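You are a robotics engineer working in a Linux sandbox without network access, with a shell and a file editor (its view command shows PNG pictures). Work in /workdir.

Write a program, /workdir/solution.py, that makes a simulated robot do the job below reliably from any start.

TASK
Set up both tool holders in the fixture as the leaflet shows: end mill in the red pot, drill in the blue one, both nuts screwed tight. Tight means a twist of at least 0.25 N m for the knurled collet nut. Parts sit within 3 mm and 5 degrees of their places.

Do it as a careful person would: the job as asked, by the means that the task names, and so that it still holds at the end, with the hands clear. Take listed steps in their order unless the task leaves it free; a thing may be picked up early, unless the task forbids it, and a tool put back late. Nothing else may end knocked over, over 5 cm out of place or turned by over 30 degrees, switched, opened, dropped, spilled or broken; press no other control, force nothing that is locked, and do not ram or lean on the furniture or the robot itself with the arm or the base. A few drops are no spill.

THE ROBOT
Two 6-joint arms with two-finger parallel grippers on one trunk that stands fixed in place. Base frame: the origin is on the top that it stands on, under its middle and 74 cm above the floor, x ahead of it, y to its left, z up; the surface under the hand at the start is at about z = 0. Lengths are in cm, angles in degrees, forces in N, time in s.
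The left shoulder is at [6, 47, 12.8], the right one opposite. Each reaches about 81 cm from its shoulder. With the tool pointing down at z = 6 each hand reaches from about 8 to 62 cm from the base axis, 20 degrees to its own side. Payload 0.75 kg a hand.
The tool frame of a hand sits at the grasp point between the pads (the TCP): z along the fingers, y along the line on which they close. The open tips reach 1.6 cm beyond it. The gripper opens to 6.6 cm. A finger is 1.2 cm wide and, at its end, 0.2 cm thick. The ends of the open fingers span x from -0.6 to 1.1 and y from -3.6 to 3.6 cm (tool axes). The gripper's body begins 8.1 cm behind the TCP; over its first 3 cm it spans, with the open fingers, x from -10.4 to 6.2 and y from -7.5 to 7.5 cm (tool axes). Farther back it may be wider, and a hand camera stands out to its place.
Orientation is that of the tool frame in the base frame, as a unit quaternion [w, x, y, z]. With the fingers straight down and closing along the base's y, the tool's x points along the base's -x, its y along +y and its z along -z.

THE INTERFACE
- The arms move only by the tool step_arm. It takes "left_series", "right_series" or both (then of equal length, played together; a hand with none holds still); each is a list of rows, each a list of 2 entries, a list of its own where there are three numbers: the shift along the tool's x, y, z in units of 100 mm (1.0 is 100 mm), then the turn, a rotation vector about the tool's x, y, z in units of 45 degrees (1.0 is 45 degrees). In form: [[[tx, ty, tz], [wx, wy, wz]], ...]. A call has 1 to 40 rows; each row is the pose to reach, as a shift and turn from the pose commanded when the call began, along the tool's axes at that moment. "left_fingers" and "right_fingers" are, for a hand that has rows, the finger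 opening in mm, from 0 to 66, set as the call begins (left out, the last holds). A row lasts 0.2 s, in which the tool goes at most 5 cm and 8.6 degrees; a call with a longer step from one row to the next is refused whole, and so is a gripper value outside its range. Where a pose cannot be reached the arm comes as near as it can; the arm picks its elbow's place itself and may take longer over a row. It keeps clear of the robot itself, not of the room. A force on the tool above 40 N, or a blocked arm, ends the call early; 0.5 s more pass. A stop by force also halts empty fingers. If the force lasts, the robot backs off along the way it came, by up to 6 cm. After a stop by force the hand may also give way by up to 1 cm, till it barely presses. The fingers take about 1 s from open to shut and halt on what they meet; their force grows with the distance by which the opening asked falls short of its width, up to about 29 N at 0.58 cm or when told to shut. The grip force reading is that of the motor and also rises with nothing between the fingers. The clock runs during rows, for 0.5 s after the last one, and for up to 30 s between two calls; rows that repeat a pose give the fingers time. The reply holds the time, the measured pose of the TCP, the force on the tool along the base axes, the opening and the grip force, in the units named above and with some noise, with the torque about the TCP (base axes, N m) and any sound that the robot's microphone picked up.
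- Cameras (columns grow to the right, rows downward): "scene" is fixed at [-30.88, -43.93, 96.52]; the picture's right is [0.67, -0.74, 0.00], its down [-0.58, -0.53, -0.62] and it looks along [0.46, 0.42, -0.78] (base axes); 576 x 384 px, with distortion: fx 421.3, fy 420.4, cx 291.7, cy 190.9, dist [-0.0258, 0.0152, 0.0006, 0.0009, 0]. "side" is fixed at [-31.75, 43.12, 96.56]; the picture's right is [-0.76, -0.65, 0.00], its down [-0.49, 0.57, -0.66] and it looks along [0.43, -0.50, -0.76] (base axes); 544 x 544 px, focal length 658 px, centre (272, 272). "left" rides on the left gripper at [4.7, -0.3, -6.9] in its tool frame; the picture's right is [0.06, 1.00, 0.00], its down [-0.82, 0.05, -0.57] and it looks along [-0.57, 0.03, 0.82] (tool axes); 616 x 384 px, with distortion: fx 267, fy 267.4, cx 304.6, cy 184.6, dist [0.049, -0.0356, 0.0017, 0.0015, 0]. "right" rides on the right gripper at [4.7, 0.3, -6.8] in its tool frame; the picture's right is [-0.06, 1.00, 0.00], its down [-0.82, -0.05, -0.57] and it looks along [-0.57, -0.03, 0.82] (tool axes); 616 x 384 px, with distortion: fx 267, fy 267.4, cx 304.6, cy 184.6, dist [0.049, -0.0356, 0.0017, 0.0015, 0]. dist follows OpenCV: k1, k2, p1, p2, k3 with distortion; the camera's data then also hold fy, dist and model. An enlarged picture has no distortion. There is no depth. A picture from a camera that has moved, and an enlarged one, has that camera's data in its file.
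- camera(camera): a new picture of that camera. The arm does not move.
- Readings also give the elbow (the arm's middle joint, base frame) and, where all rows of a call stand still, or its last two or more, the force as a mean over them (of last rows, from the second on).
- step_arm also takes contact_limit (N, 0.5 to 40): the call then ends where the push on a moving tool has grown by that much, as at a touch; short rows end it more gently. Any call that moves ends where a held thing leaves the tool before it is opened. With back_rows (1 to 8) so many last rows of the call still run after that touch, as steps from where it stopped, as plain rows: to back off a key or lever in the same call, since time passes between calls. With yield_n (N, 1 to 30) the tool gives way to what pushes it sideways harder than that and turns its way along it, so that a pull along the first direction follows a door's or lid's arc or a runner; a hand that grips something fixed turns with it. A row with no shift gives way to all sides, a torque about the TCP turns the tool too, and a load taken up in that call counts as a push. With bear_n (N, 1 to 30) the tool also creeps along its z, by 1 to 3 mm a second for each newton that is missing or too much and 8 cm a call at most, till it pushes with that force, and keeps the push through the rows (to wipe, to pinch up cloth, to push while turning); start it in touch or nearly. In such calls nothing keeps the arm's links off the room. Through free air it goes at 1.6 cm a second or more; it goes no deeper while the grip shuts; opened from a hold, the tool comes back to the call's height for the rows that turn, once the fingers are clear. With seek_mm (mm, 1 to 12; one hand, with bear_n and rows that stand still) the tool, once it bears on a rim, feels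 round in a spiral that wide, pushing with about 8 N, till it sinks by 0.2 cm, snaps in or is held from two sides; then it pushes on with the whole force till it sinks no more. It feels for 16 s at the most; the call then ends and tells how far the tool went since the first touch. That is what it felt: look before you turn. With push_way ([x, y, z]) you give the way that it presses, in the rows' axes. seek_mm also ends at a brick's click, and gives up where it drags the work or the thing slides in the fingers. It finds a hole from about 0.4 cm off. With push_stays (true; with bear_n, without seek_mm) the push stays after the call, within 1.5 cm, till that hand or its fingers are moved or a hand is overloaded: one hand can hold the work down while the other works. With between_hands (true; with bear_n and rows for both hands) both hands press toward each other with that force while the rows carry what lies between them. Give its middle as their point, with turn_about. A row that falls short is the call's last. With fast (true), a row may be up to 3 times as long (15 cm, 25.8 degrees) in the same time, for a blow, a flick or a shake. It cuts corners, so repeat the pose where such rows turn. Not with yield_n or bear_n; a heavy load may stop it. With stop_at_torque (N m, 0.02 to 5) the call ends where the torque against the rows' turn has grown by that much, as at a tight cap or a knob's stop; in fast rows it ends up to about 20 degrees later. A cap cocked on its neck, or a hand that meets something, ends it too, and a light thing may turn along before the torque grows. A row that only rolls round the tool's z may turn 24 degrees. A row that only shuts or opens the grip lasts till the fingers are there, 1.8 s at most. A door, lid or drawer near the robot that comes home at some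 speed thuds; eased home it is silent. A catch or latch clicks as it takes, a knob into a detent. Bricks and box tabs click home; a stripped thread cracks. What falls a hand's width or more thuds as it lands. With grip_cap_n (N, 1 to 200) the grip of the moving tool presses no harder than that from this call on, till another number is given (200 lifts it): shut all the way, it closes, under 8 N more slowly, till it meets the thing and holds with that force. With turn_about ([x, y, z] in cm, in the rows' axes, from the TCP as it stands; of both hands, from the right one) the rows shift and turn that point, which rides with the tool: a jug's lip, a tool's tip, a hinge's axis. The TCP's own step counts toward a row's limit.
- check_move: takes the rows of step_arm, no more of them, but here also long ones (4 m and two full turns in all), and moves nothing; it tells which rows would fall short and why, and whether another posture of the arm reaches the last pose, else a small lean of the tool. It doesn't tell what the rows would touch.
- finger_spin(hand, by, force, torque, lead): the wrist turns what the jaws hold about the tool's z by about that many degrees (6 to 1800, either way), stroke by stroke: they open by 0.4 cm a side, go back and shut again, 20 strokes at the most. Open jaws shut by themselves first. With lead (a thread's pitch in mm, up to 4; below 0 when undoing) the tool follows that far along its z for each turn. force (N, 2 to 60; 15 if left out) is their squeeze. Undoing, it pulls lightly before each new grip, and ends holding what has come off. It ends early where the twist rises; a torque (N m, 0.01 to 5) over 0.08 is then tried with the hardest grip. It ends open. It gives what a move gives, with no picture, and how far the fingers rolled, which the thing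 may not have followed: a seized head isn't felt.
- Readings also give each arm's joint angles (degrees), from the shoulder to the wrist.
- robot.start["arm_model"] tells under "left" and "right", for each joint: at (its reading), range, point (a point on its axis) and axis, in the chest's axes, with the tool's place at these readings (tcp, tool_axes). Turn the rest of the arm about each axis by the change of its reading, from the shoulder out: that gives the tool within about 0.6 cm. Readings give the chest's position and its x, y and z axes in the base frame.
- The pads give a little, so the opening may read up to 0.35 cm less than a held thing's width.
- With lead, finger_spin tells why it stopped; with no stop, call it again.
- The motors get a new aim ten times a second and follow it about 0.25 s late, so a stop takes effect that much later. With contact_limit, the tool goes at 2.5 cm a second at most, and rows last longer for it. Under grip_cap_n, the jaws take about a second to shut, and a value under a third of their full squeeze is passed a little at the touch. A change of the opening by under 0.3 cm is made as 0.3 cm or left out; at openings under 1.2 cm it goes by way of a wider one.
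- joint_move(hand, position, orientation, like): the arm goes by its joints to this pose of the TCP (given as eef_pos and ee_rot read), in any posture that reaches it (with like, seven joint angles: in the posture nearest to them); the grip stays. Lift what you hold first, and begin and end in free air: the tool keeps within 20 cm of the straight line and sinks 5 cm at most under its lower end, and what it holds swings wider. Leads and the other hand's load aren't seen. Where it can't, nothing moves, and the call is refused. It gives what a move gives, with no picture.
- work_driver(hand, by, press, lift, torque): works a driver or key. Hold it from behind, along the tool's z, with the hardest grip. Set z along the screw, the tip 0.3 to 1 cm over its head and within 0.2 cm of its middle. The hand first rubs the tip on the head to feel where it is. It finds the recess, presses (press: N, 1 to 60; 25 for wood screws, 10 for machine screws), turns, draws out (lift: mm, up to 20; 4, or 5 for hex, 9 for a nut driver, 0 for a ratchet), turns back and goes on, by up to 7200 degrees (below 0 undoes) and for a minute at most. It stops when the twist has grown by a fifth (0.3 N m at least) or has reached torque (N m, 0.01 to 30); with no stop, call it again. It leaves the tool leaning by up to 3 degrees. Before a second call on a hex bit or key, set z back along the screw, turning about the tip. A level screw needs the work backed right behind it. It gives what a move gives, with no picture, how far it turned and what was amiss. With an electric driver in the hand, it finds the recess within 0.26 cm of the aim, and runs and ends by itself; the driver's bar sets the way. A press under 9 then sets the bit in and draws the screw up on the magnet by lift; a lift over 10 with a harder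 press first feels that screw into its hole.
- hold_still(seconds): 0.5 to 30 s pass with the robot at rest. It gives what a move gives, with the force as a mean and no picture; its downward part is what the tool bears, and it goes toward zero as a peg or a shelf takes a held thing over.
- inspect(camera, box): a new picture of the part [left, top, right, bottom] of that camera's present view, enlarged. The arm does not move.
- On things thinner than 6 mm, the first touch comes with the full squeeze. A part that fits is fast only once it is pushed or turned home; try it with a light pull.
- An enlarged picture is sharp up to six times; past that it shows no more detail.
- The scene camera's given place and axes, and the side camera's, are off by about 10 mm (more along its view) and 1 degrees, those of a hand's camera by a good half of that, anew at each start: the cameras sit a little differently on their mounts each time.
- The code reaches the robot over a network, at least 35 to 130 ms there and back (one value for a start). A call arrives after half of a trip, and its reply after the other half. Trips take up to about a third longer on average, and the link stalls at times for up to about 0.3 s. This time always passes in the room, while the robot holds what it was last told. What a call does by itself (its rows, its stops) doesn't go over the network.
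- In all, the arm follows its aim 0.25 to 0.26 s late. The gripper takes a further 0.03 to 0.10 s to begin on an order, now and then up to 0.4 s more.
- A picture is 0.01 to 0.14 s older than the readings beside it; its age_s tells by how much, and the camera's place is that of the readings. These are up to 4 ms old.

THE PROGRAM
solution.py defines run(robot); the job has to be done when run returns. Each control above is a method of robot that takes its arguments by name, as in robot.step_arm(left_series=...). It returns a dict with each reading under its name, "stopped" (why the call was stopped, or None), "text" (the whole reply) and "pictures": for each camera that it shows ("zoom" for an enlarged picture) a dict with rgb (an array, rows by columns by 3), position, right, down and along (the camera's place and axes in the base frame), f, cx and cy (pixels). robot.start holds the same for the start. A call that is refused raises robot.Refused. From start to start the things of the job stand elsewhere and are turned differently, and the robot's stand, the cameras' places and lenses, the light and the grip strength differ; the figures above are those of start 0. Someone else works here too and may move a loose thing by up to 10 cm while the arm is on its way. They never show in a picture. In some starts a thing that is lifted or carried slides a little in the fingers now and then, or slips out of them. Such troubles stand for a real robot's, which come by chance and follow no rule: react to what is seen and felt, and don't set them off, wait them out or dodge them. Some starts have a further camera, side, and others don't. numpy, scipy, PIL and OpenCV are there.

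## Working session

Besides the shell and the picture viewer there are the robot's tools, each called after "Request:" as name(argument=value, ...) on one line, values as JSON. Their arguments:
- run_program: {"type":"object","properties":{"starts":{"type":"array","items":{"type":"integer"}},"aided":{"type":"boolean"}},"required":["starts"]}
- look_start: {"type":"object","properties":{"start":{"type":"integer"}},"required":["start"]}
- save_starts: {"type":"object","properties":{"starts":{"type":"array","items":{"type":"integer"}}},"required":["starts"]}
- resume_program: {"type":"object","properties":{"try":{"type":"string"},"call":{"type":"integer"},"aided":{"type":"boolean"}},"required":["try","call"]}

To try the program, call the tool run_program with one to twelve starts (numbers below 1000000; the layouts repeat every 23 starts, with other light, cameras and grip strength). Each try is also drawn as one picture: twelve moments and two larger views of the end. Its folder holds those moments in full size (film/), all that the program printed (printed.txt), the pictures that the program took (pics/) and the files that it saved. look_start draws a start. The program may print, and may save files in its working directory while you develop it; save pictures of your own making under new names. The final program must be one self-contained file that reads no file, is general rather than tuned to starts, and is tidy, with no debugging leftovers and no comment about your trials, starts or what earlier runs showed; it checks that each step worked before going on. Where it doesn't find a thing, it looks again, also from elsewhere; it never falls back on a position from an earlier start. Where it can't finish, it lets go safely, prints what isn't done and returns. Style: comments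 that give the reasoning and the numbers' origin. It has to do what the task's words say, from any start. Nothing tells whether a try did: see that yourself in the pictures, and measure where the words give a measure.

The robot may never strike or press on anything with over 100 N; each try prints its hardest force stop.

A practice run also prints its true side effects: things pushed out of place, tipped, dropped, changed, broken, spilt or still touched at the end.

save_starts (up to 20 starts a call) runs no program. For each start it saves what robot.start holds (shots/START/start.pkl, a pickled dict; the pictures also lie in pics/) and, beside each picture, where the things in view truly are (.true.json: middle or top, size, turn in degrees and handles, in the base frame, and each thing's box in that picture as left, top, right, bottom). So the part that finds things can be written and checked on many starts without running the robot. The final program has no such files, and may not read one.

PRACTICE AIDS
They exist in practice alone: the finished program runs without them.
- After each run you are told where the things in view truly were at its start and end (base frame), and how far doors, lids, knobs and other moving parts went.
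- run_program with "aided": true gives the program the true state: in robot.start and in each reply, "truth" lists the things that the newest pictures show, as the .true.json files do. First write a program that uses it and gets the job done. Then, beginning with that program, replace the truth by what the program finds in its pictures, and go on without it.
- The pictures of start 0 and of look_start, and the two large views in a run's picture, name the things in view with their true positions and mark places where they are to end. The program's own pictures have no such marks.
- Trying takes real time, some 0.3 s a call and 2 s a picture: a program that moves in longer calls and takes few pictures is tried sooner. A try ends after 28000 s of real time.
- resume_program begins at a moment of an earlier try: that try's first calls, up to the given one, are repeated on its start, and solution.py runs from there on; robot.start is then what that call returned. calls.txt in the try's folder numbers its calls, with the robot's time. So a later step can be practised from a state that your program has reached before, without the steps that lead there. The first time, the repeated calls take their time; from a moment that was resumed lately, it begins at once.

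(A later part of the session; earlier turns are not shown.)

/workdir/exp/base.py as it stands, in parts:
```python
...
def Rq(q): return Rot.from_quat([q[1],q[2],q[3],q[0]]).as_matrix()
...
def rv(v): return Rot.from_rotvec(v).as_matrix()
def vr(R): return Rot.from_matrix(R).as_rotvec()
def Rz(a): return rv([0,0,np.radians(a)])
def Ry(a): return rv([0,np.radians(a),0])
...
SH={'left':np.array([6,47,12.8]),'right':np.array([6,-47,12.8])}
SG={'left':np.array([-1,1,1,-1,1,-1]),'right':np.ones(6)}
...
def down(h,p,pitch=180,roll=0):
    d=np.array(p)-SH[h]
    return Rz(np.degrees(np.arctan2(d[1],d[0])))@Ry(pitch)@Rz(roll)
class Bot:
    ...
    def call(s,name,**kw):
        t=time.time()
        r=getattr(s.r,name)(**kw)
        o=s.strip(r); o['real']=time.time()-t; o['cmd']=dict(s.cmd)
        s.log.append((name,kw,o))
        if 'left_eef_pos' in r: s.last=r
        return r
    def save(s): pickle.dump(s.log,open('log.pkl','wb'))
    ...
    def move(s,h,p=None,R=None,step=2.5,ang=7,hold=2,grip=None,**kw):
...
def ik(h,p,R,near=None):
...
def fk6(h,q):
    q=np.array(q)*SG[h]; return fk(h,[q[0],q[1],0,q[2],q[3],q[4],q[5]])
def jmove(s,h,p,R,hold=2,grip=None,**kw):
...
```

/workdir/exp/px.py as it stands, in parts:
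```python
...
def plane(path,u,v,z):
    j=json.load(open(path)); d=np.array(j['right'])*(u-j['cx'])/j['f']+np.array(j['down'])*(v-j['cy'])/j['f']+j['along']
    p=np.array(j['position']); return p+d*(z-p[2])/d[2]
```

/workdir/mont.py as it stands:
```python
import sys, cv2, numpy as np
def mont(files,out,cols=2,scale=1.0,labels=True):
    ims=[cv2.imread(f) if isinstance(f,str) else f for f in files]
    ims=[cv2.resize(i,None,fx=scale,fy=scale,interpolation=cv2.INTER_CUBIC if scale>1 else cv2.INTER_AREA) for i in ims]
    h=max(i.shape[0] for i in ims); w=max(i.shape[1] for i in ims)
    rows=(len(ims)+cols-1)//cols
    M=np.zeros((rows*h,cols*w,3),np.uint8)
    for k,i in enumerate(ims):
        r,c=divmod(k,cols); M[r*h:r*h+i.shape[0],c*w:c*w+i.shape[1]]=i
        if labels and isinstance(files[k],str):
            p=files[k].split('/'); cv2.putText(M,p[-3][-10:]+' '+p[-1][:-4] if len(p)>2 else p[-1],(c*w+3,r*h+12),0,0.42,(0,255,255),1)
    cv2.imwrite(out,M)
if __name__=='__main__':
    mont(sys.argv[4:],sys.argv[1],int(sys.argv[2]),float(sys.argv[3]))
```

View /workdir/v/a.png

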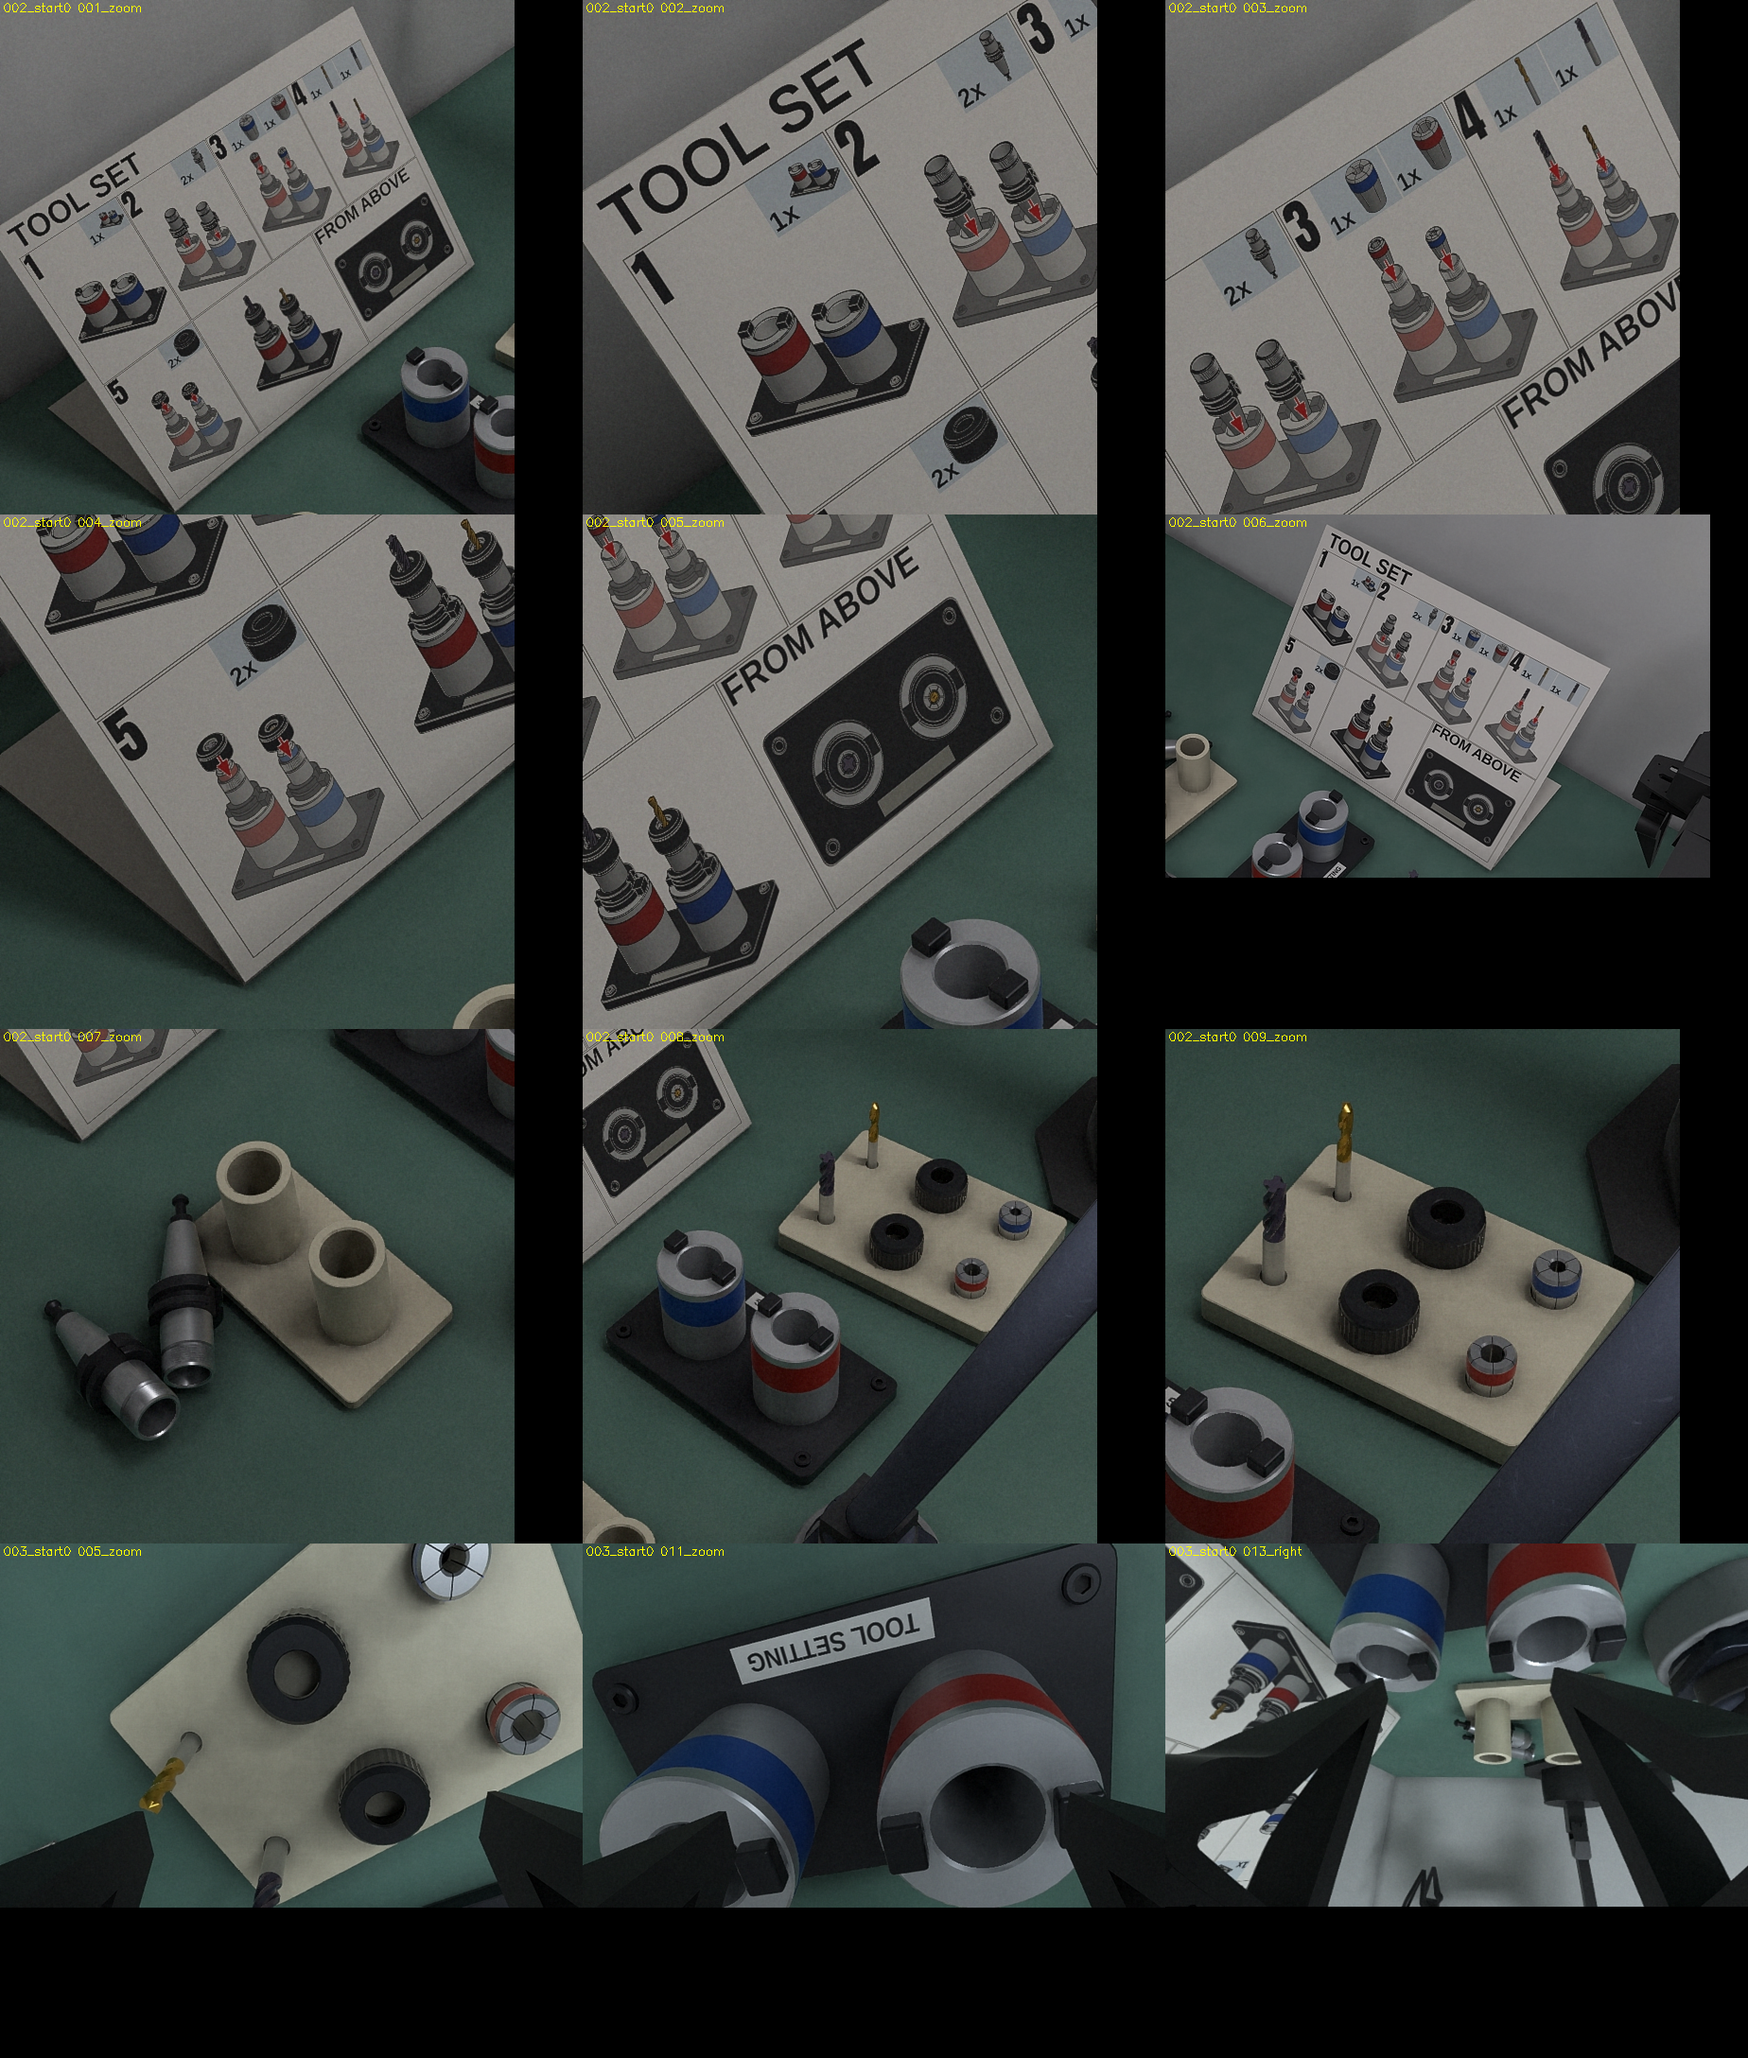

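```bash
cd /workdir && python3 - <<'E'
import cv2,json,numpy as np
from mont import mont
ims=[]
for s in range(20):
    f=f'shots/{s}/pics/000_scene'; j=json.load(open(f+'.json')); im=cv2.imread(f+'.png'); im=(255*(im/255.)**.7).astype(np.uint8)
    def pr(X):
        d=np.array(X)-j['position']; z=d@j['along']; return (int(j['cx']+j['f']*(d@j['right'])/z),int(j['cy']+j['f']*(d@j['down'])/z))
    for a,b in [((0.4,53.5,44),(-10.5,53.5,44)),((0.4,53.5,44),(0.4,53.5,54)),((0.4,53.5,44),(0.4,58,44)),((58,58,0),(-10,58,0)),((58,58,0),(58,-20,0))]: cv2.line(im,pr(a),pr(b),(0,255,255),1)
    im=im[:230,:380].copy(); cv2.putText(im,str(s),(5,225),0,.8,(0,255,255),2); ims.append(im)
mont(ims,'v/b.png',5)
E
```

```text
(no output)
```

View /workdir/v/b.png

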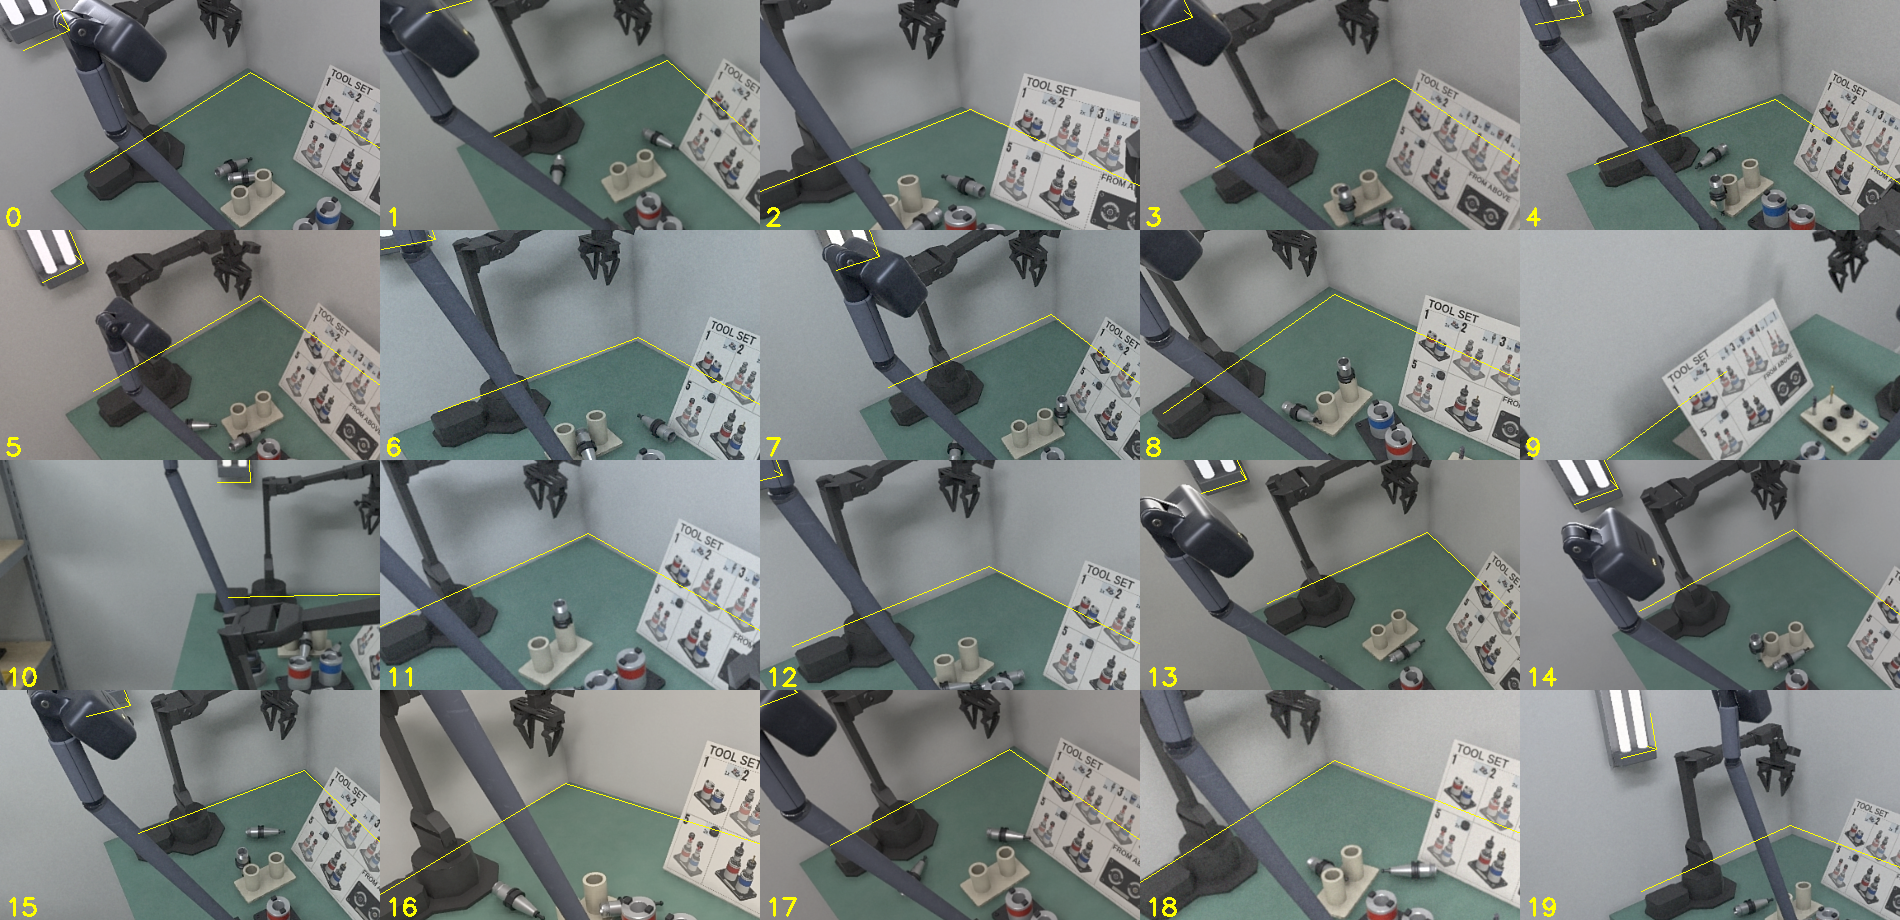

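```bash
cd /workdir && python3 - <<'E'
import sys; sys.path.append('exp')
from base import *
L=pickle.load(open('/workdir/runs/003_start0/log.pkl','rb'))
for i,(n,kw,o) in enumerate(L):
    if o.get('stopped'):
        print(o['text'][:900]); p0,R0=L[i-1][2]['cmd']['left']
        for r in kw['left_series'][:9]:
            p=p0+R0@r[0]*10; R=R0@rv(np.array(r[1])*np.pi/4); q=ik('left',p,R); top=SH['left']+Rz(q[0])@Ry(q[1])@[0,0,30]; print(p,q,top)
E
grep -n -i -m5 "lamp" runs/003_start0/printed.txt runs/003_start0/calls.txt; ls runs/003_start0 runs/003_start0/film
```

```text
time: 27.5
left_eef_pos: [34.12, 42.02, 24.74]
left_ee_rot: [-0.017, 0.126, 0.992, 0.0]
left_ft_force: [-5.9, 2.9, -3.1]
left_moment: [0.0, 0.2, -0.02]
left_grip_width: 6.61
left_grasp_force: 0.0
left_joint angles: [10.0, -12.7, 0.0, 100.1, 0.2, 94.4, -4.5]
left_elbow: [5.19, 47.09, 43.41]
right_eef_pos: [14.96, -30.12, 24.91]
right_ee_rot: [0.003, -0.517, 0.856, -0.003]
right_ft_force: [0.4, 0.2, 0.3]
right_moment: [0.01, 0.08, 0.01]
right_grip_width: 6.61
right_grasp_force: 0.0
right_joint angles: [62.6, -31.7, 0.0, 115.2, -0.5, 96.5, 0.3]
right_elbow: [1.11, -56.5, 41.49]
left joints allow a turn about the tool's z of: [170.0, -180.0]
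the left upper arm leant on something, up to 98 N
chest position: [0.01, 0.0, 12.8]
chest axes: [[1.0, 0.0001, 0.0], [-0.0001, 1.0, 0.0], [0.0, 0.0, 1.0]]
hardest press of base, trunk or arm so far: 87 N
stops so far: 1
stopped in row 6 (left hand): the 
[37.95 45.5  25.47] [-2.62 -6.68 92.51 -0.11 95.21  1.97] [ 2.51 47.16 42.6 ]
[36.15 43.95 25.43] [-5.7  -9.91 96.   -0.11 94.86  3.48] [ 0.86 47.51 42.35]
[34.36 42.4  25.38] [ -9.13 -12.94  99.11  -0.12  94.67   4.64] [-0.63 48.07 42.04]
[32.56 40.85 25.33] [-12.95 -15.74 101.85  -0.12  94.63   5.42] [-1.93 48.82 41.67]
[30.77 39.3  25.28] [-17.17 -18.3  104.23  -0.13  94.7    5.79] [-3.   49.78 41.28]
[28.97 37.75 25.24] [-21.83 -20.58 106.26  -0.13  94.84   5.72] [-3.79 50.92 40.89]
[27.18 36.2  25.19] [-26.92 -22.52 107.94  -0.12  94.99   5.23] [-4.24 52.2  40.51]
[25.38 34.65 25.14] [-32.41 -24.08 109.26  -0.11  95.13   4.33] [-4.33 53.56 40.19]
[23.59 33.1  25.09] [-38.24 -25.22 110.22  -0.09  95.2    3.09] [-4.04 54.91 39.94]
runs/003_start0:
calls.txt
film
film.png
log.pkl
pics
printed.txt
solution.py

runs/003_start0/film:
00_0s.png
01_7s.png
02_12s.png
03_19s.png
04_25s.png
05_30s.png
06_33s.png
07_39s.png
08_45s.png
09_51s.png
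10_57s.png
11_59s.png
```

```bash
cd /workdir
mkdir -p dev && cat > build.py <<'E'
import sys,glob
src='\n\n'.join(open(f).read().rstrip('\n')+'\n' for f in sorted(glob.glob('/workdir/src/*.py')))
open('/workdir/dev/sol.py','w').write(src)
extra=sys.argv[1:] 
if extra==['lib']: sys.exit()
if extra!=['final']:
    for f in ['dev/hooks.py']+extra: src+='\n\n'+open('/workdir/'+f).read()
open('/workdir/solution.py','w').write(src)
print(len(src.splitlines()),'lines')
E
cat > src/00_head.py <<'E'
"""Set up two tool holders in the tightening fixture, in the order of the leaflet.

Lengths are in cm and angles in radians unless a name or comment says otherwise. A pose is a
4x4 matrix. The world frame is the robot's base frame, with the table top at z = 0.
"""
from functools import cached_property, lru_cache
from itertools import product

import cv2
import numpy as np
from scipy.spatial import ConvexHull
from scipy.spatial.transform import Rotation

DEG = np.pi / 180
X, Y, Z = np.eye(3)
RNG = np.random.default_rng(0)
E
cat > src/10_geom.py <<'E'
# ---------------------------------------------------------------------------------------------
# Poses. All of these take stacks of arguments as well as single ones.
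# ---------------------------------------------------------------------------------------------

def unit(v):
    return v / (np.linalg.norm(v, axis=-1, keepdims=True) + 1e-12)


def pose(shift=(0, 0, 0), turn=(0, 0, 0)):
    """The pose with this origin and this rotation vector."""
    shift, turn = np.broadcast_arrays(np.asarray(shift, float), np.asarray(turn, float))
    T = np.zeros(shift.shape[:-1] + (4, 4))
    R = Rotation.from_rotvec(turn.reshape(-1, 3).copy()).as_matrix()
    T[..., :3, :3] = R.reshape(shift.shape + (3,))
    T[..., :3, 3] = shift
    T[..., 3, 3] = 1
    return T


def spin(axis, angle):
    return pose(turn=np.multiply.outer(angle, axis))


def twist(x):
    """The pose for six numbers: a shift and a rotation vector."""
    return pose(x[..., :3], x[..., 3:])


def untwist(T):
    turn = Rotation.from_matrix(T[..., :3, :3].reshape(-1, 3, 3)).as_rotvec()
    return np.concatenate([T[..., :3, 3], turn.reshape(T.shape[:-2] + (3,))], -1)


def inverse(T):
    out = T.copy()
    out[..., :3, :3] = np.swapaxes(T[..., :3, :3], -1, -2)
    out[..., :3, 3:] = -out[..., :3, :3] @ T[..., :3, 3:]
    return out


def rotate(T, vectors):
    return np.asarray(vectors, float) @ np.swapaxes(T[..., :3, :3], -1, -2)


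def place(T, points):
    """Points, given in the frame T, in the frame that T is given in."""
    points = np.asarray(points, float)
    return rotate(T, points) + (T[..., None, :3, 3] if points.ndim > 1 else T[..., :3, 3])


def aligning(a, b):
    """The smallest turn that takes direction a to direction b."""
    axis = np.cross(a, b)
    return pose(turn=unit(axis) * np.arctan2(np.linalg.norm(axis), a @ b))


def angle_between(a, b):
    return np.arccos(np.clip((unit(a) * unit(b)).sum(-1), -1, 1))


def heading(v):
    return np.arctan2(v[..., 1], v[..., 0])


def wrap(angle, period=2 * np.pi):
    return (angle + period / 2) % period - period / 2


def grid(*axes):
    return np.stack(np.meshgrid(*axes, indexing='ij'), -1).reshape(-1, len(axes))
E
cat > src/20_solids.py <<'E'
# ---------------------------------------------------------------------------------------------
# Solids. One description serves to predict pictures, to fit edges and to keep clear.
# ---------------------------------------------------------------------------------------------

# How each surface looks next to the table top, which cancels a camera's gain and colour cast:
# mean and spread of log(red/green), log(blue/green) and log brightness, less the table's.
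PAINTS = {
    'table': ((0.00, 0.00, 0.00), (0.07, 0.05, 0.30)),
    'steel': ((0.30, 0.10, 0.20), (0.09, 0.08, 0.50)),
    'black': ((0.30, 0.14, -0.85), (0.12, 0.12, 0.40)),
    'cream': ((0.33, -0.10, 0.45), (0.07, 0.07, 0.40)),
    'paper': ((0.32, 0.07, 0.50), (0.10, 0.10, 0.50)),
    'red': ((1.40, 0.00, -0.40), (0.40, 0.20, 0.40)),
    'blue': ((-0.60, 0.80, -0.40), (0.40, 0.25, 0.40)),
    'gold': ((0.55, -0.90, -0.10), (0.15, 0.40, 0.45)),
    'violet': ((0.35, 0.25, -0.50), (0.12, 0.12, 0.45)),
    'other': ((0.25, 0.05, -0.10), (0.25, 0.25, 0.80)),
}
PAINT = {name: i for i, name in enumerate(PAINTS)}


def line_points(a, b, step):
    """Rows of point and direction along a straight edge."""
    count = int(np.clip(np.linalg.norm(b - a) / step, 1, 30))
    along = (np.arange(count)[:, None] + 0.5) / count
    return np.c_[a + along * (b - a), np.tile(unit(b - a), (count, 1))]


class Hull:
    """The convex hull of some corners."""
    cone = (0, 0, 1e3, 0)

    def __init__(self, paint, corners):
        self.paint = paint
        self.corners = np.array(corners, float)
        self.planes = np.unique(ConvexHull(self.corners).equations.round(6), axis=0)

    def creases(self, step):
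        on = np.abs(self.corners @ self.planes[:, :3].T + self.planes[:, 3]) < 1e-3
        return [line_points(self.corners[i], self.corners[j], step)
                for i in range(len(on)) for j in range(i) if (on[i] & on[j]).sum() > 1]

    def limbs(self, eye, step):
        return []


def block(paint, xs, ys, zs):
    return Hull(paint, grid(xs, ys, zs))


class Drum:
    """An upright cone or cylinder from (z, radius) low to high, perhaps cut off by a plane."""

    def __init__(self, paint, low, high, x=0.0, y=0.0, cut=None, rims=(True, True)):
        self.paint, self.ends, self.rims = paint, (low, high), rims
        slope = (high[1] - low[1]) / (high[0] - low[0])
        self.cone = (x, y, low[1] - slope * low[0], slope)
        self.planes = np.array([(0, 0, -1, low[0]), (0, 0, 1, -high[0])] + ([cut] if cut else []))
        self.corners = np.vstack([grid((x - r, x + r), (y - r, y + r), (z,)) for z, r in self.ends])

    def rim(self, end, angles):
        z, r = self.ends[end]
        c, s = np.cos(angles), np.sin(angles)
        return np.c_[self.cone[0] + r * c, self.cone[1] + r * s, 0 * c + z, -s, c, 0 * c]

    def uncut(self, rows):
        return rows[(rows[:, :3] @ self.planes[:, :3].T + self.planes[:, 3] < 1e-6).all(1)]

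    def creases(self, step):
        counts = [max(int(2 * np.pi * r / step), 8) for z, r in self.ends]
        return [self.uncut(self.rim(end, np.arange(n) * 2 * np.pi / n))
                for end, n in enumerate(counts) if self.rims[end]]

    def limbs(self, eye, step):
        """The two lines where rays from the eye graze the mantle."""
        x, y, radius, slope = self.cone
        off = eye - (x, y, 0)
        cosine = (radius + slope * eye[2]) / (np.hypot(off[0], off[1]) + 1e-9)
        if abs(cosine) >= 1 or self.ends[1][0] - self.ends[0][0] < step / 2:
            return []
        angles = heading(off) + np.arccos(cosine) * np.array([1, -1])
        return [self.uncut(line_points(a[:3], b[:3], step))
                for a, b in zip(self.rim(0, angles), self.rim(1, angles))]


def lathe(paint, profile, **more):
    """Drums along a profile of (z, radius) corners."""
    return [Drum(paint, a, b, rims=(i == 0 or profile[i - 1][0] == a[0], True), **more)
            for i, (a, b) in enumerate(zip(profile, profile[1:])) if b[0] > a[0]]


def mouth(paint, z, radius, **more):
    """The opening of a bore, which for the eye is a disc on the face."""
    return Drum(paint, (z - 0.004, radius), (z + 0.004, radius), rims=(False, True), **more)


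def sphere_points(count):
    i = np.arange(count) + 0.5
    z, angle = 1 - 2 * i / count, i * np.pi * (3 - 5 ** 0.5)
    return np.c_[np.sqrt(1 - z * z) * np.cos(angle), np.sqrt(1 - z * z) * np.sin(angle), z]


BEARINGS = sphere_points(160)  # 16 degrees apart: a solid looks much the same within that.


class Solid:
    """A union of convex pieces; step is the spacing of the points along its edges."""

    def __init__(self, pieces, step=0.5):
        self.pieces, self.step = pieces, step
        sides = max(len(p.planes) for p in pieces)
        planes = np.array([np.resize(p.planes, (sides, 4)) for p in pieces])
        self.normals = planes[..., :3].transpose(1, 2, 0)
        self.offsets = planes[..., 3].T[:, None]
        self.cones = np.array([p.cone for p in pieces], float).T
        self.paints = np.array([PAINT[p.paint] for p in pieces])
        corners = np.vstack([p.corners for p in pieces])
        self.low, self.high = corners.min(0), corners.max(0)
        self.middle = (self.low + self.high) / 2
        self.radius = np.linalg.norm(self.high - self.middle)

    def gap(self, points):
        """Distance from the surface, below 0 inside; it errs on the small side off corners."""
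        gaps = np.linalg.norm(points - np.clip(points, self.low, self.high), axis=-1)
        near = gaps < 4
        P = points[near]
        x, y, radius, slope = self.cones
        mantle = np.hypot(P[:, :1] - x, P[:, 1:2] - y) - radius - slope * P[:, 2:]
        faces = (P @ self.normals + self.offsets).max(0)
        exact = np.maximum(faces, mantle / np.hypot(1, slope)).min(1)
        gaps[near] = np.where(gaps[near] > 0, np.maximum(exact, gaps[near]), exact)
        return gaps

    def cast(self, eye, rays, shrink=0.0):
        """Distance to the first hit along each unit ray (inf for none), and the paint there."""
        depth, paint = np.full(len(rays), np.inf), np.zeros(len(rays), int)
        off = self.middle - eye
        near = off @ off - np.maximum(rays @ off, 0) ** 2 < self.radius ** 2
        D = rays[near]
        rate = D @ self.normals + 1e-12
        t = -((eye @ self.normals)[:, None] + self.offsets + shrink) / rate
        enter = np.where(rate < 0, t, -np.inf).max(0)
        leave = np.where(rate > 0, t, np.inf).min(0)
        x, y, radius, slope = self.cones
        x, y, radius = eye[0] - x, eye[1] - y, radius + slope * eye[2] - shrink
        widen = slope * D[:, 2:]
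        a = D[:, :1] ** 2 + D[:, 1:2] ** 2 - widen ** 2 + 1e-12
        b = x * D[:, :1] + y * D[:, 1:2] - radius * widen
        square = b * b - a * (x * x + y * y - radius ** 2)
        root = np.sqrt(np.maximum(square, 0))
        enter = np.maximum(enter, np.where((a > 0) | (widen > 0), (-b - root) / a, -np.inf))
        leave = np.minimum(leave, np.where((a > 0) | (widen < 0), (-b + root) / a, np.inf))
        enter[(enter >= leave) | (leave < 0)] = np.inf
        depth[near], paint[near] = enter.min(1), self.paints[enter.argmin(1)]
        return depth, paint

    @cached_property
    def creases(self):
        return np.vstack([rows for p in self.pieces for rows in p.creases(self.step)])

    def hides(self, eye, points):
        reach = np.linalg.norm(points - eye, axis=1)
        return self.cast(eye, unit(points - eye), shrink=0.012)[0] < reach

    def outline(self, eye):
        """Rows of point and direction on the edges that are seen from the eye."""
        limbs = [rows for p in self.pieces for rows in p.limbs(eye, self.step)]
        rows = np.vstack([self.creases] + limbs)
        return rows[~self.hides(eye, rows[:, :3])]

    @cached_property
    def glimpses(self):
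        """From each bearing: 64 surface points, their paints, 64 edge rows and the area shown."""
        out = []
        for bearing in BEARINGS:
            eye = self.middle + bearing * max(20, 3 * self.radius)
            rays = unit(RNG.uniform(self.low, self.high, (100, 3)) - eye)
            side = unit(np.cross(bearing, Z if abs(bearing[2]) < 0.99 else X))
            axes = np.array([side, np.cross(bearing, side)])
            spread = (grid(*zip(self.low, self.high)) - self.middle) @ axes.T
            size = spread.max(0) * 1.1
            rays = unit(self.middle + (grid(*[np.linspace(-1, 1, 24)] * 2) * size) @ axes - eye)
            depth, paint = self.cast(eye, rays)
            hit = np.flatnonzero(depth < np.inf)
            pick = np.resize(RNG.permutation(hit), 64)
            edges = self.outline(eye)
            out.append((eye + rays[pick] * depth[pick, None], paint[pick],
                        edges[np.resize(RNG.permutation(len(edges)), 64)],
                        size.prod() * len(hit)))
        points, paints, edges, area = map(np.array, zip(*out))
        return points, paints, edges, area / area.mean()


class Thing:
    """A solid at a pose in the world."""

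    def __init__(self, solid, T=np.eye(4)):
        self.solid, self.T = solid, T

    @property
    def middle(self):
        return place(self.T, self.solid.middle)

    def gap(self, points):
        return self.solid.gap(place(inverse(self.T), points))

    def cast(self, eye, rays):
        back = inverse(self.T)
        return self.solid.cast(place(back, eye), rotate(back, rays))

    def hides(self, eye, points):
        back = inverse(self.T)
        return self.solid.hides(place(back, eye), place(back, points))
E
sed -i '/rays = unit(RNG.uniform(self.low, self.high, (100, 3)) - eye)/d' src/20_solids.py
python3 - <<'E'
import cv2,glob
from mont import mont
fs=['runs/006_start17/film/'+f for f in sorted(__import__('os').listdir('runs/006_start17/film'))]
print(cv2.imread(fs[0]).shape)
import json
print(open('runs/006_start17/pics/013_left.json').read())
E
```

```text
(400, 640, 3)
{"position": [22.23, 30.58, 28.2], "right": [0.778, 0.6282, 0.0103], "down": [0.524, -0.6577, 0.5412], "along": [0.3467, -0.4157, -0.8408], "f": 267.0, "cx": 304.6, "cy": 184.6, "fy": 267.4, "dist": [0.049, -0.0356, 0.0017, 0.0015, 0], "model": "radial", "age_s": 0.037}
```

```bash
cd /workdir && cat > exp/lag.py <<'E'
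import sys; sys.path[:0]=['/workdir/exp']
from base import *
def tau(h,q):
    R0=Rz(q[0]); R1=R0@Ry(q[1]); e=R1@[5.955,0,30]; R2=R1@Ry(q[2]); w=e+R2@[0,0,30]; R3=R2@Rz(q[3]); R4=R3@Ry(q[4]); R5=R4@Rz(q[5])
    ax=[R0[:,2],R0[:,1],R1[:,1],R2[:,2],R3[:,1],R4[:,2]]; pt=[0*e,0*e,e,w,w,w]
    ms=[(0.8,e/2+R1@[0,0,6],2),(0.75,e+R2@[0,0,16],4),(0.8,w+R5@[-1,0,10],6)]
    return np.array([sum(m*9.8*np.cross((c-pt[j])/100,[0,0,-1])@ax[j] for m,c,k in ms if j<k) for j in range(6)])
for run in ('005_start0','005_start2','005_start7'):
  L=pickle.load(open(f'/workdir/runs/{run}/log.pkl','rb'))
  for h in ('left','right'):
    D=[];prev=None
    for n,kw,o in L:
        if n=='step_arm' and h+'_series' in kw and not o['stopped']:
            q=np.array(o[h+'_joint angles'])[[0,1,3,4,5,6]]*SG[h]; c=ik(h,*o['cmd'][h],q)
            if prev is not None and kw[h+'_series'][-1]==kw[h+'_series'][-2]: D.append((q,c-q,q-prev,tau(h,q)))
            prev=q
    q,l,d,t=map(np.array,zip(*D))
    print(run,h,len(q))
    for j in range(6):
        ok=np.abs(d[:,j])>1.5; s=np.sign(d[ok,j])
        F=[1+0*s,s]+([t[ok,j],s*np.abs(t[ok,j])] if j in(1,2) else [t[ok,j]] if j in (3,4) else [])+[q[ok,j]/90]
        F=np.array(F).T; x=np.linalg.solve(F.T@F+1e-2*np.eye(F.shape[1]),F.T@l[ok,j]); print('  ',j,ok.sum(),x,'res',np.std(F@x-l[ok,j]).round(2),'tau',t[:,j].min().round(1),t[:,j].max().round(1),'q',q[:,j].min(),q[:,j].max())
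E
python3 exp/lag.py
```

```text
005_start0 left 20
   0 15 [ 0.33  0.2  -0.11] res 0.12 tau 0.0 0.0 q -93.2 -52.7
   1 15 [ 0.67  0.65 -0.29  0.05  0.84] res 0.13 tau 4.1 8.0 q -3.6 37.1
   2 16 [ 1.11 -0.2  -0.4   0.13  0.03] res 0.27 tau 3.3 3.9 q 31.3 100.7
   3 14 [-1.19  0.08  0.45  0.38] res 0.18 tau -0.3 0.3 q -19.9 19.4
   4 16 [ 0.44  0.08 -1.26 -0.16] res 0.18 tau -0.1 0.4 q 43.5 112.1
   5 17 [ 0.42  0.2  -0.02] res 0.28 tau -0.0 0.0 q -77.6 69.5
005_start0 right 20
   0 14 [-0.83  0.06  0.74] res 0.2 tau 0.0 0.0 q 46.9 88.2
   1 15 [-0.14  0.29 -0.18  0.17  0.01] res 0.08 tau 2.0 7.1 q -27.5 24.8
   2 13 [-0.21 -0.64 -0.17  0.27  0.45] res 0.11 tau 3.4 3.8 q 54.1 138.3
   3 16 [ 0.77  0.14 -1.13 -0.76] res 0.15 tau -0.3 0.3 q -25.4 52.2
   4 17 [ 0.09  0.11 -0.72 -0.  ] res 0.21 tau -0.1 0.3 q 39.0 102.4
   5 17 [-0.29  0.29 -0.01] res 0.22 tau -0.0 0.1 q -90.6 114.4
005_start2 left 20
   0 14 [1.03 0.15 0.82] res 0.17 tau 0.0 0.0 q -92.3 -53.1
   1 15 [-0.4  -0.11 -0.16  0.18  1.  ] res 0.12 tau 4.2 8.1 q -3.3 38.7
   2 15 [-0.04  0.01 -0.22  0.12  0.38] res 0.22 tau 3.2 3.9 q 29.6 100.5
   3 10 [-0.99  0.17  0.77  1.75] res 0.16 tau -0.2 0.4 q -29.3 14.6
   4 17 [ 0.09  0.21 -0.41  0.1 ] res 0.16 tau -0.1 0.4 q 52.3 117.6
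   5 17 [ 0.4   0.18 -0.32] res 0.32 tau -0.0 0.0 q -64.3 103.4
005_start2 right 20
   0 15 [-1.14  0.06  0.78] res 0.18 tau 0.0 0.0 q 47.1 86.2
   1 15 [ 0.13  0.38 -0.18  0.11 -0.1 ] res 0.12 tau 1.9 6.8 q -27.9 22.3
   2 15 [ 1.05 -0.25 -0.48  0.18  0.39] res 0.17 tau 3.4 3.8 q 59.0 123.7
   3 17 [ 0.99  0.08 -0.58 -0.04] res 0.19 tau -0.4 0.1 q -12.7 27.6
   4 16 [-0.02  0.11  0.01  0.1 ] res 0.16 tau -0.1 0.3 q 60.8 111.4
   5 17 [-0.45  0.13  0.25] res 0.33 tau -0.0 0.0 q -113.4 89.9
005_start7 left 20
   0 14 [0.66 0.11 0.22] res 0.11 tau 0.0 0.0 q -92.8 -52.8
   1 15 [ 0.61 -0.16 -0.35  0.2   1.64] res 0.17 tau 4.1 8.1 q -3.6 38.7
   2 15 [-1.02  1.15  0.24 -0.17  0.01] res 0.2 tau 3.2 3.9 q 29.4 99.8
   3 10 [-1.23  0.13  1.31  2.53] res 0.24 tau -0.2 0.4 q -28.9 14.9
   4 17 [ 0.33  0.24 -0.79 -0.23] res 0.13 tau -0.1 0.4 q 52.6 117.8
   5 17 [0.41 0.11 0.01] res 0.29 tau -0.0 0.0 q -64.1 103.2
005_start7 right 20
   0 15 [-0.89  0.06  0.5 ] res 0.17 tau 0.0 0.0 q 47.1 86.2
   1 15 [ 0.48  0.39 -0.26  0.09  0.9 ] res 0.15 tau 1.9 6.8 q -27.8 22.2
   2 15 [ 0.07 -1.56 -0.29  0.52  0.68] res 0.15 tau 3.4 3.8 q 58.9 123.8
   3 17 [0.84 0.09 0.37 0.79] res 0.15 tau -0.4 0.1 q -12.6 28.1
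   4 16 [ 0.59  0.13 -0.87 -0.41] res 0.21 tau -0.1 0.3 q 60.5 111.4
   5 17 [-0.39  0.04  0.18] res 0.24 tau -0.0 0.0 q -114.2 89.7
```

```bash
cd /workdir && cat exp/base.py - > solution.py <<'E'
import io,contextlib
def run(robot):
  with contextlib.redirect_stdout(open('out.txt','w')):
    b=Bot(robot); h='right'
    T={t['name']:t for t in robot.start['truth']}
    p=np.array([14,-8,22.]); R=down(h,p)
    b.jmove(h,b.cmd[h][0]*[1,1,0]+[0,0,30],b.cmd[h][1]); b.jmove(h,p,R)
    q0=ik(h,p,R); st=np.array([.1,.25,.15,.12,.12,.12])
    seq=list(range(1,11))+list(range(9,-11,-1))+list(range(-9,1))
    for k in seq:
        b.move(h,*fk6(h,q0+k*st),hold=1)
    for i in range(3): b.call('hold_still',seconds=3)
    for k in (6,0,6,0,3,0,3,0,12,0):
        b.move(h,*fk6(h,q0+k*st),hold=2)
    for z in (21,20,19,18,19,20,21,22): b.move(h,[14,-8,z],R,step=.3,hold=1)
    # the gripper as the other hand sees it
    p=np.array([18,-2,24.]); b.move(h,p,down(h,p))
    l=np.array([18,22,22.]); b.jmove('left',[30,35,30],down('left',[30,35,30],150)); b.jmove('left',l,down('left',l,112))
    for roll in (0,90,-90,45):
        b.jmove(h,p,down(h,p,180,roll)); b.call('camera',camera='left')
    b.save()
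E
```

```text
(no output)
```

Request:
run_program(starts=[0,7], aided=true)

```text
start 0: the program ran to its end; ended at 101 s after 74 calls; force stops 0; side effects: pressed on side lamp with the arm or base; picture: runs/007_start0/film.png
truly, at the start (base frame, cm): tightening fixture middle [18.3, -9.0, 5.0], turned 0.0 degrees; tool holder middle [20.2, 17.2, 2.3], turned -130.0 degrees; red collet middle [9.7, -24.7, 2.5], turned -82.0 degrees; end mill middle [22.6, -23.0, 4.9], turned -82.0 degrees; tool holder middle [20.3, 23.9, 1.9], turned -6.0 degrees; blue collet middle [10.6, -31.6, 2.5], turned -82.0 degrees; twist drill middle [23.5, -29.9, 4.9], turned -82.0 degrees; knurled collet nut middle [16.2, -23.8, 3.3], turned -82.0 degrees; knurled collet nut middle [17.2, -30.7, 3.3], turned -82.0 degrees; collet board middle [16.3, -27.3, 1.2], turned -82.0 degrees
truly, at the end (base frame, cm): tightening fixture middle [18.3, -9.0, 5.0], turned 0.0 degrees; tool holder middle [20.2, 17.2, 2.3], turned -130.0 degrees; red collet middle [9.7, -24.7, 2.5], turned -82.0 degrees; end mill middle [22.6, -23.0, 4.9], turned -82.0 degrees; tool holder middle [20.3, 23.9, 1.9], turned -6.0 degrees; blue collet middle [10.6, -31.6, 2.5], turned -82.0 degrees; twist drill middle [23.5, -29.9, 4.9], turned -82.0 degrees; knurled collet nut middle [16.2, -23.8, 3.3], turned -82.0 degrees; knurled collet nut middle [17.2, -30.7, 3.3], turned -82.0 degrees; taper stand middle [15.1, 11.1, 4.3], turned -92.0 degrees; tool set leaflet middle [44.6, -7.1, 13.3], turned -89.0 degrees; collet board middle [16.3, -27.3, 1.2], turned -82.0 degrees

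start 7: the program ran to its end; ended at 102 s after 74 calls; force stops 0; side effects: pressed on side lamp with the arm or base; picture: runs/007_start7/film.png
truly, at the start (base frame, cm): tightening fixture middle [13.0, -4.0, 5.0], turned -90.0 degrees; tool holder middle [-3.6, 24.7, 2.1], turned -121.0 degrees; red collet middle [9.3, -20.3, 2.5], turned -89.0 degrees; end mill middle [22.3, -20.0, 4.9], turned -89.0 degrees; tool holder middle [25.3, 12.3, 6.5], turned -65.0 degrees; blue collet middle [12.2, -33.0, 1.7], turned -157.0 degrees; twist drill middle [22.5, -27.0, 4.9], turned -89.0 degrees; knurled collet nut middle [15.9, -20.1, 3.3], turned -89.0 degrees; knurled collet nut middle [16.1, -27.1, 3.3], turned -89.0 degrees; collet board middle [15.6, -23.6, 1.2], turned -89.0 degrees
truly, at the end (base frame, cm): tightening fixture middle [13.0, -4.0, 5.0], turned -90.0 degrees; tool holder middle [-3.6, 24.7, 2.1], turned -121.0 degrees; red collet middle [9.3, -20.3, 2.5], turned -89.0 degrees; end mill middle [22.3, -20.0, 4.9], turned -89.0 degrees; tool holder middle [25.3, 12.3, 6.5], turned -65.0 degrees; blue collet middle [12.2, -33.0, 1.7], turned -157.0 degrees; knurled collet nut middle [15.9, -20.1, 3.3], turned -89.0 degrees; knurled collet nut middle [16.1, -27.1, 3.3], turned -89.0 degrees; taper stand middle [16.3, 14.3, 4.3], turned -95.0 degrees; tool set leaflet middle [41.3, -0.6, 13.3], turned -92.0 degrees; collet board middle [15.6, -23.6, 1.2], turned -89.0 degrees
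```

```bash
cd /workdir && cat > exp/st.py <<'E'
import sys; sys.path[:0]=['/workdir/exp','/workdir']
from base import *
from scipy.optimize import least_squares
from mont import mont
def fused(h,o):
    q=np.array(o[h+'_joint angles'])[[0,1,3,4,5,6]]*SG[h]; R=Rq(o[h+'_ee_rot'])
    def res(x):
        p,M=fk6(h,x); return np.r_[(x-q)/.03,(p-o[h+'_eef_pos'])/.01,np.degrees(vr(M@R.T))/.04]
    return least_squares(res,q).x
ims=[]
for run in ('007_start0','007_start7'):
    L=pickle.load(open(f'/workdir/runs/{run}/log.pkl','rb')); h='right'
    Q=[];C=[]
    for n,kw,o in L[2:63]:
        q=fused(h,o); Q.append(q); C.append(ik(h,*o['cmd'][h],q))
    Q=np.array(Q);C=np.array(C)
    for j in range(6):
        im=np.full((300,620,3),255,np.uint8); s=(90,40,60,80,80,80)[j]; c0=C[0,j]
        for k in range(-3,4): cv2.line(im,(0,int(150-k*s)),(620,int(150-k*s)),(220,220,220))
        for A,col in((C,(255,0,0)),(Q,(0,0,255))):
            P=np.c_[np.arange(len(A))*10+5,150-(A[:,j]-c0)*s].astype(np.int32); cv2.polylines(im,[P],False,col,1,cv2.LINE_AA)
            for p in P: cv2.circle(im,tuple(p.tolist()),2,col,-1)
        cv2.putText(im,f'{run} j{j}',(5,15),0,.5,(0,0,0)); ims.append(im)
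    for n,kw,o in L[63:]:
        if 'left_series' in kw:
            q=np.array(o['left_joint angles'])[[0,1,3,4,5,6]]*SG['left']; print(q,ik('left',*o['cmd']['left'],q),SH['left']+Rz(q[0])@Ry(q[1])@[0,0,30],[l for l in o['text'].split('\n') if 'lean' in l or 'press' in l])
mont(ims,'v/a.png',3)
E
python3 exp/st.py; python3 mont.py v/b.png 3 1 runs/007_start0/pics/0[1-9]*_left.png runs/007_start7/pics/0[1-9]*_left.png
```

```text
[ -8.  -12.7  97.1  -0.1  88.    0.1] [-26.57 -35.22 112.55  -0.    72.67   0.  ] [-0.53 47.92 42.07] ['the left upper arm leant on something, up to 154 N', 'hardest press of base, trunk or arm so far: 152 N']
[ -8.8 -12.7  98.5  -0.2  86.3   0.1] [-64.36 -52.41 154.58  -0.     9.82   0.  ] [-0.52 48.01 42.07] ['the left upper arm leant on something, up to 40 N', 'hardest press of base, trunk or arm so far: 152 N']
[ -7.1 -11.2  90.9  -0.1  92.8  -0. ] [-26.57 -35.22 112.55  -0.    72.67   0.  ] [ 0.22 47.72 42.23] ['the left upper arm leant on something, up to 212 N', 'hardest press of base, trunk or arm so far: 211 N']
[ -7.5 -11.3  92.5  -0.3  91.2   0.3] [-64.36 -52.41 154.58  -0.     9.82   0.  ] [ 0.17 47.77 42.22] ['the left upper arm leant on something, up to 36 N', 'hardest press of base, trunk or arm so far: 211 N']
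```

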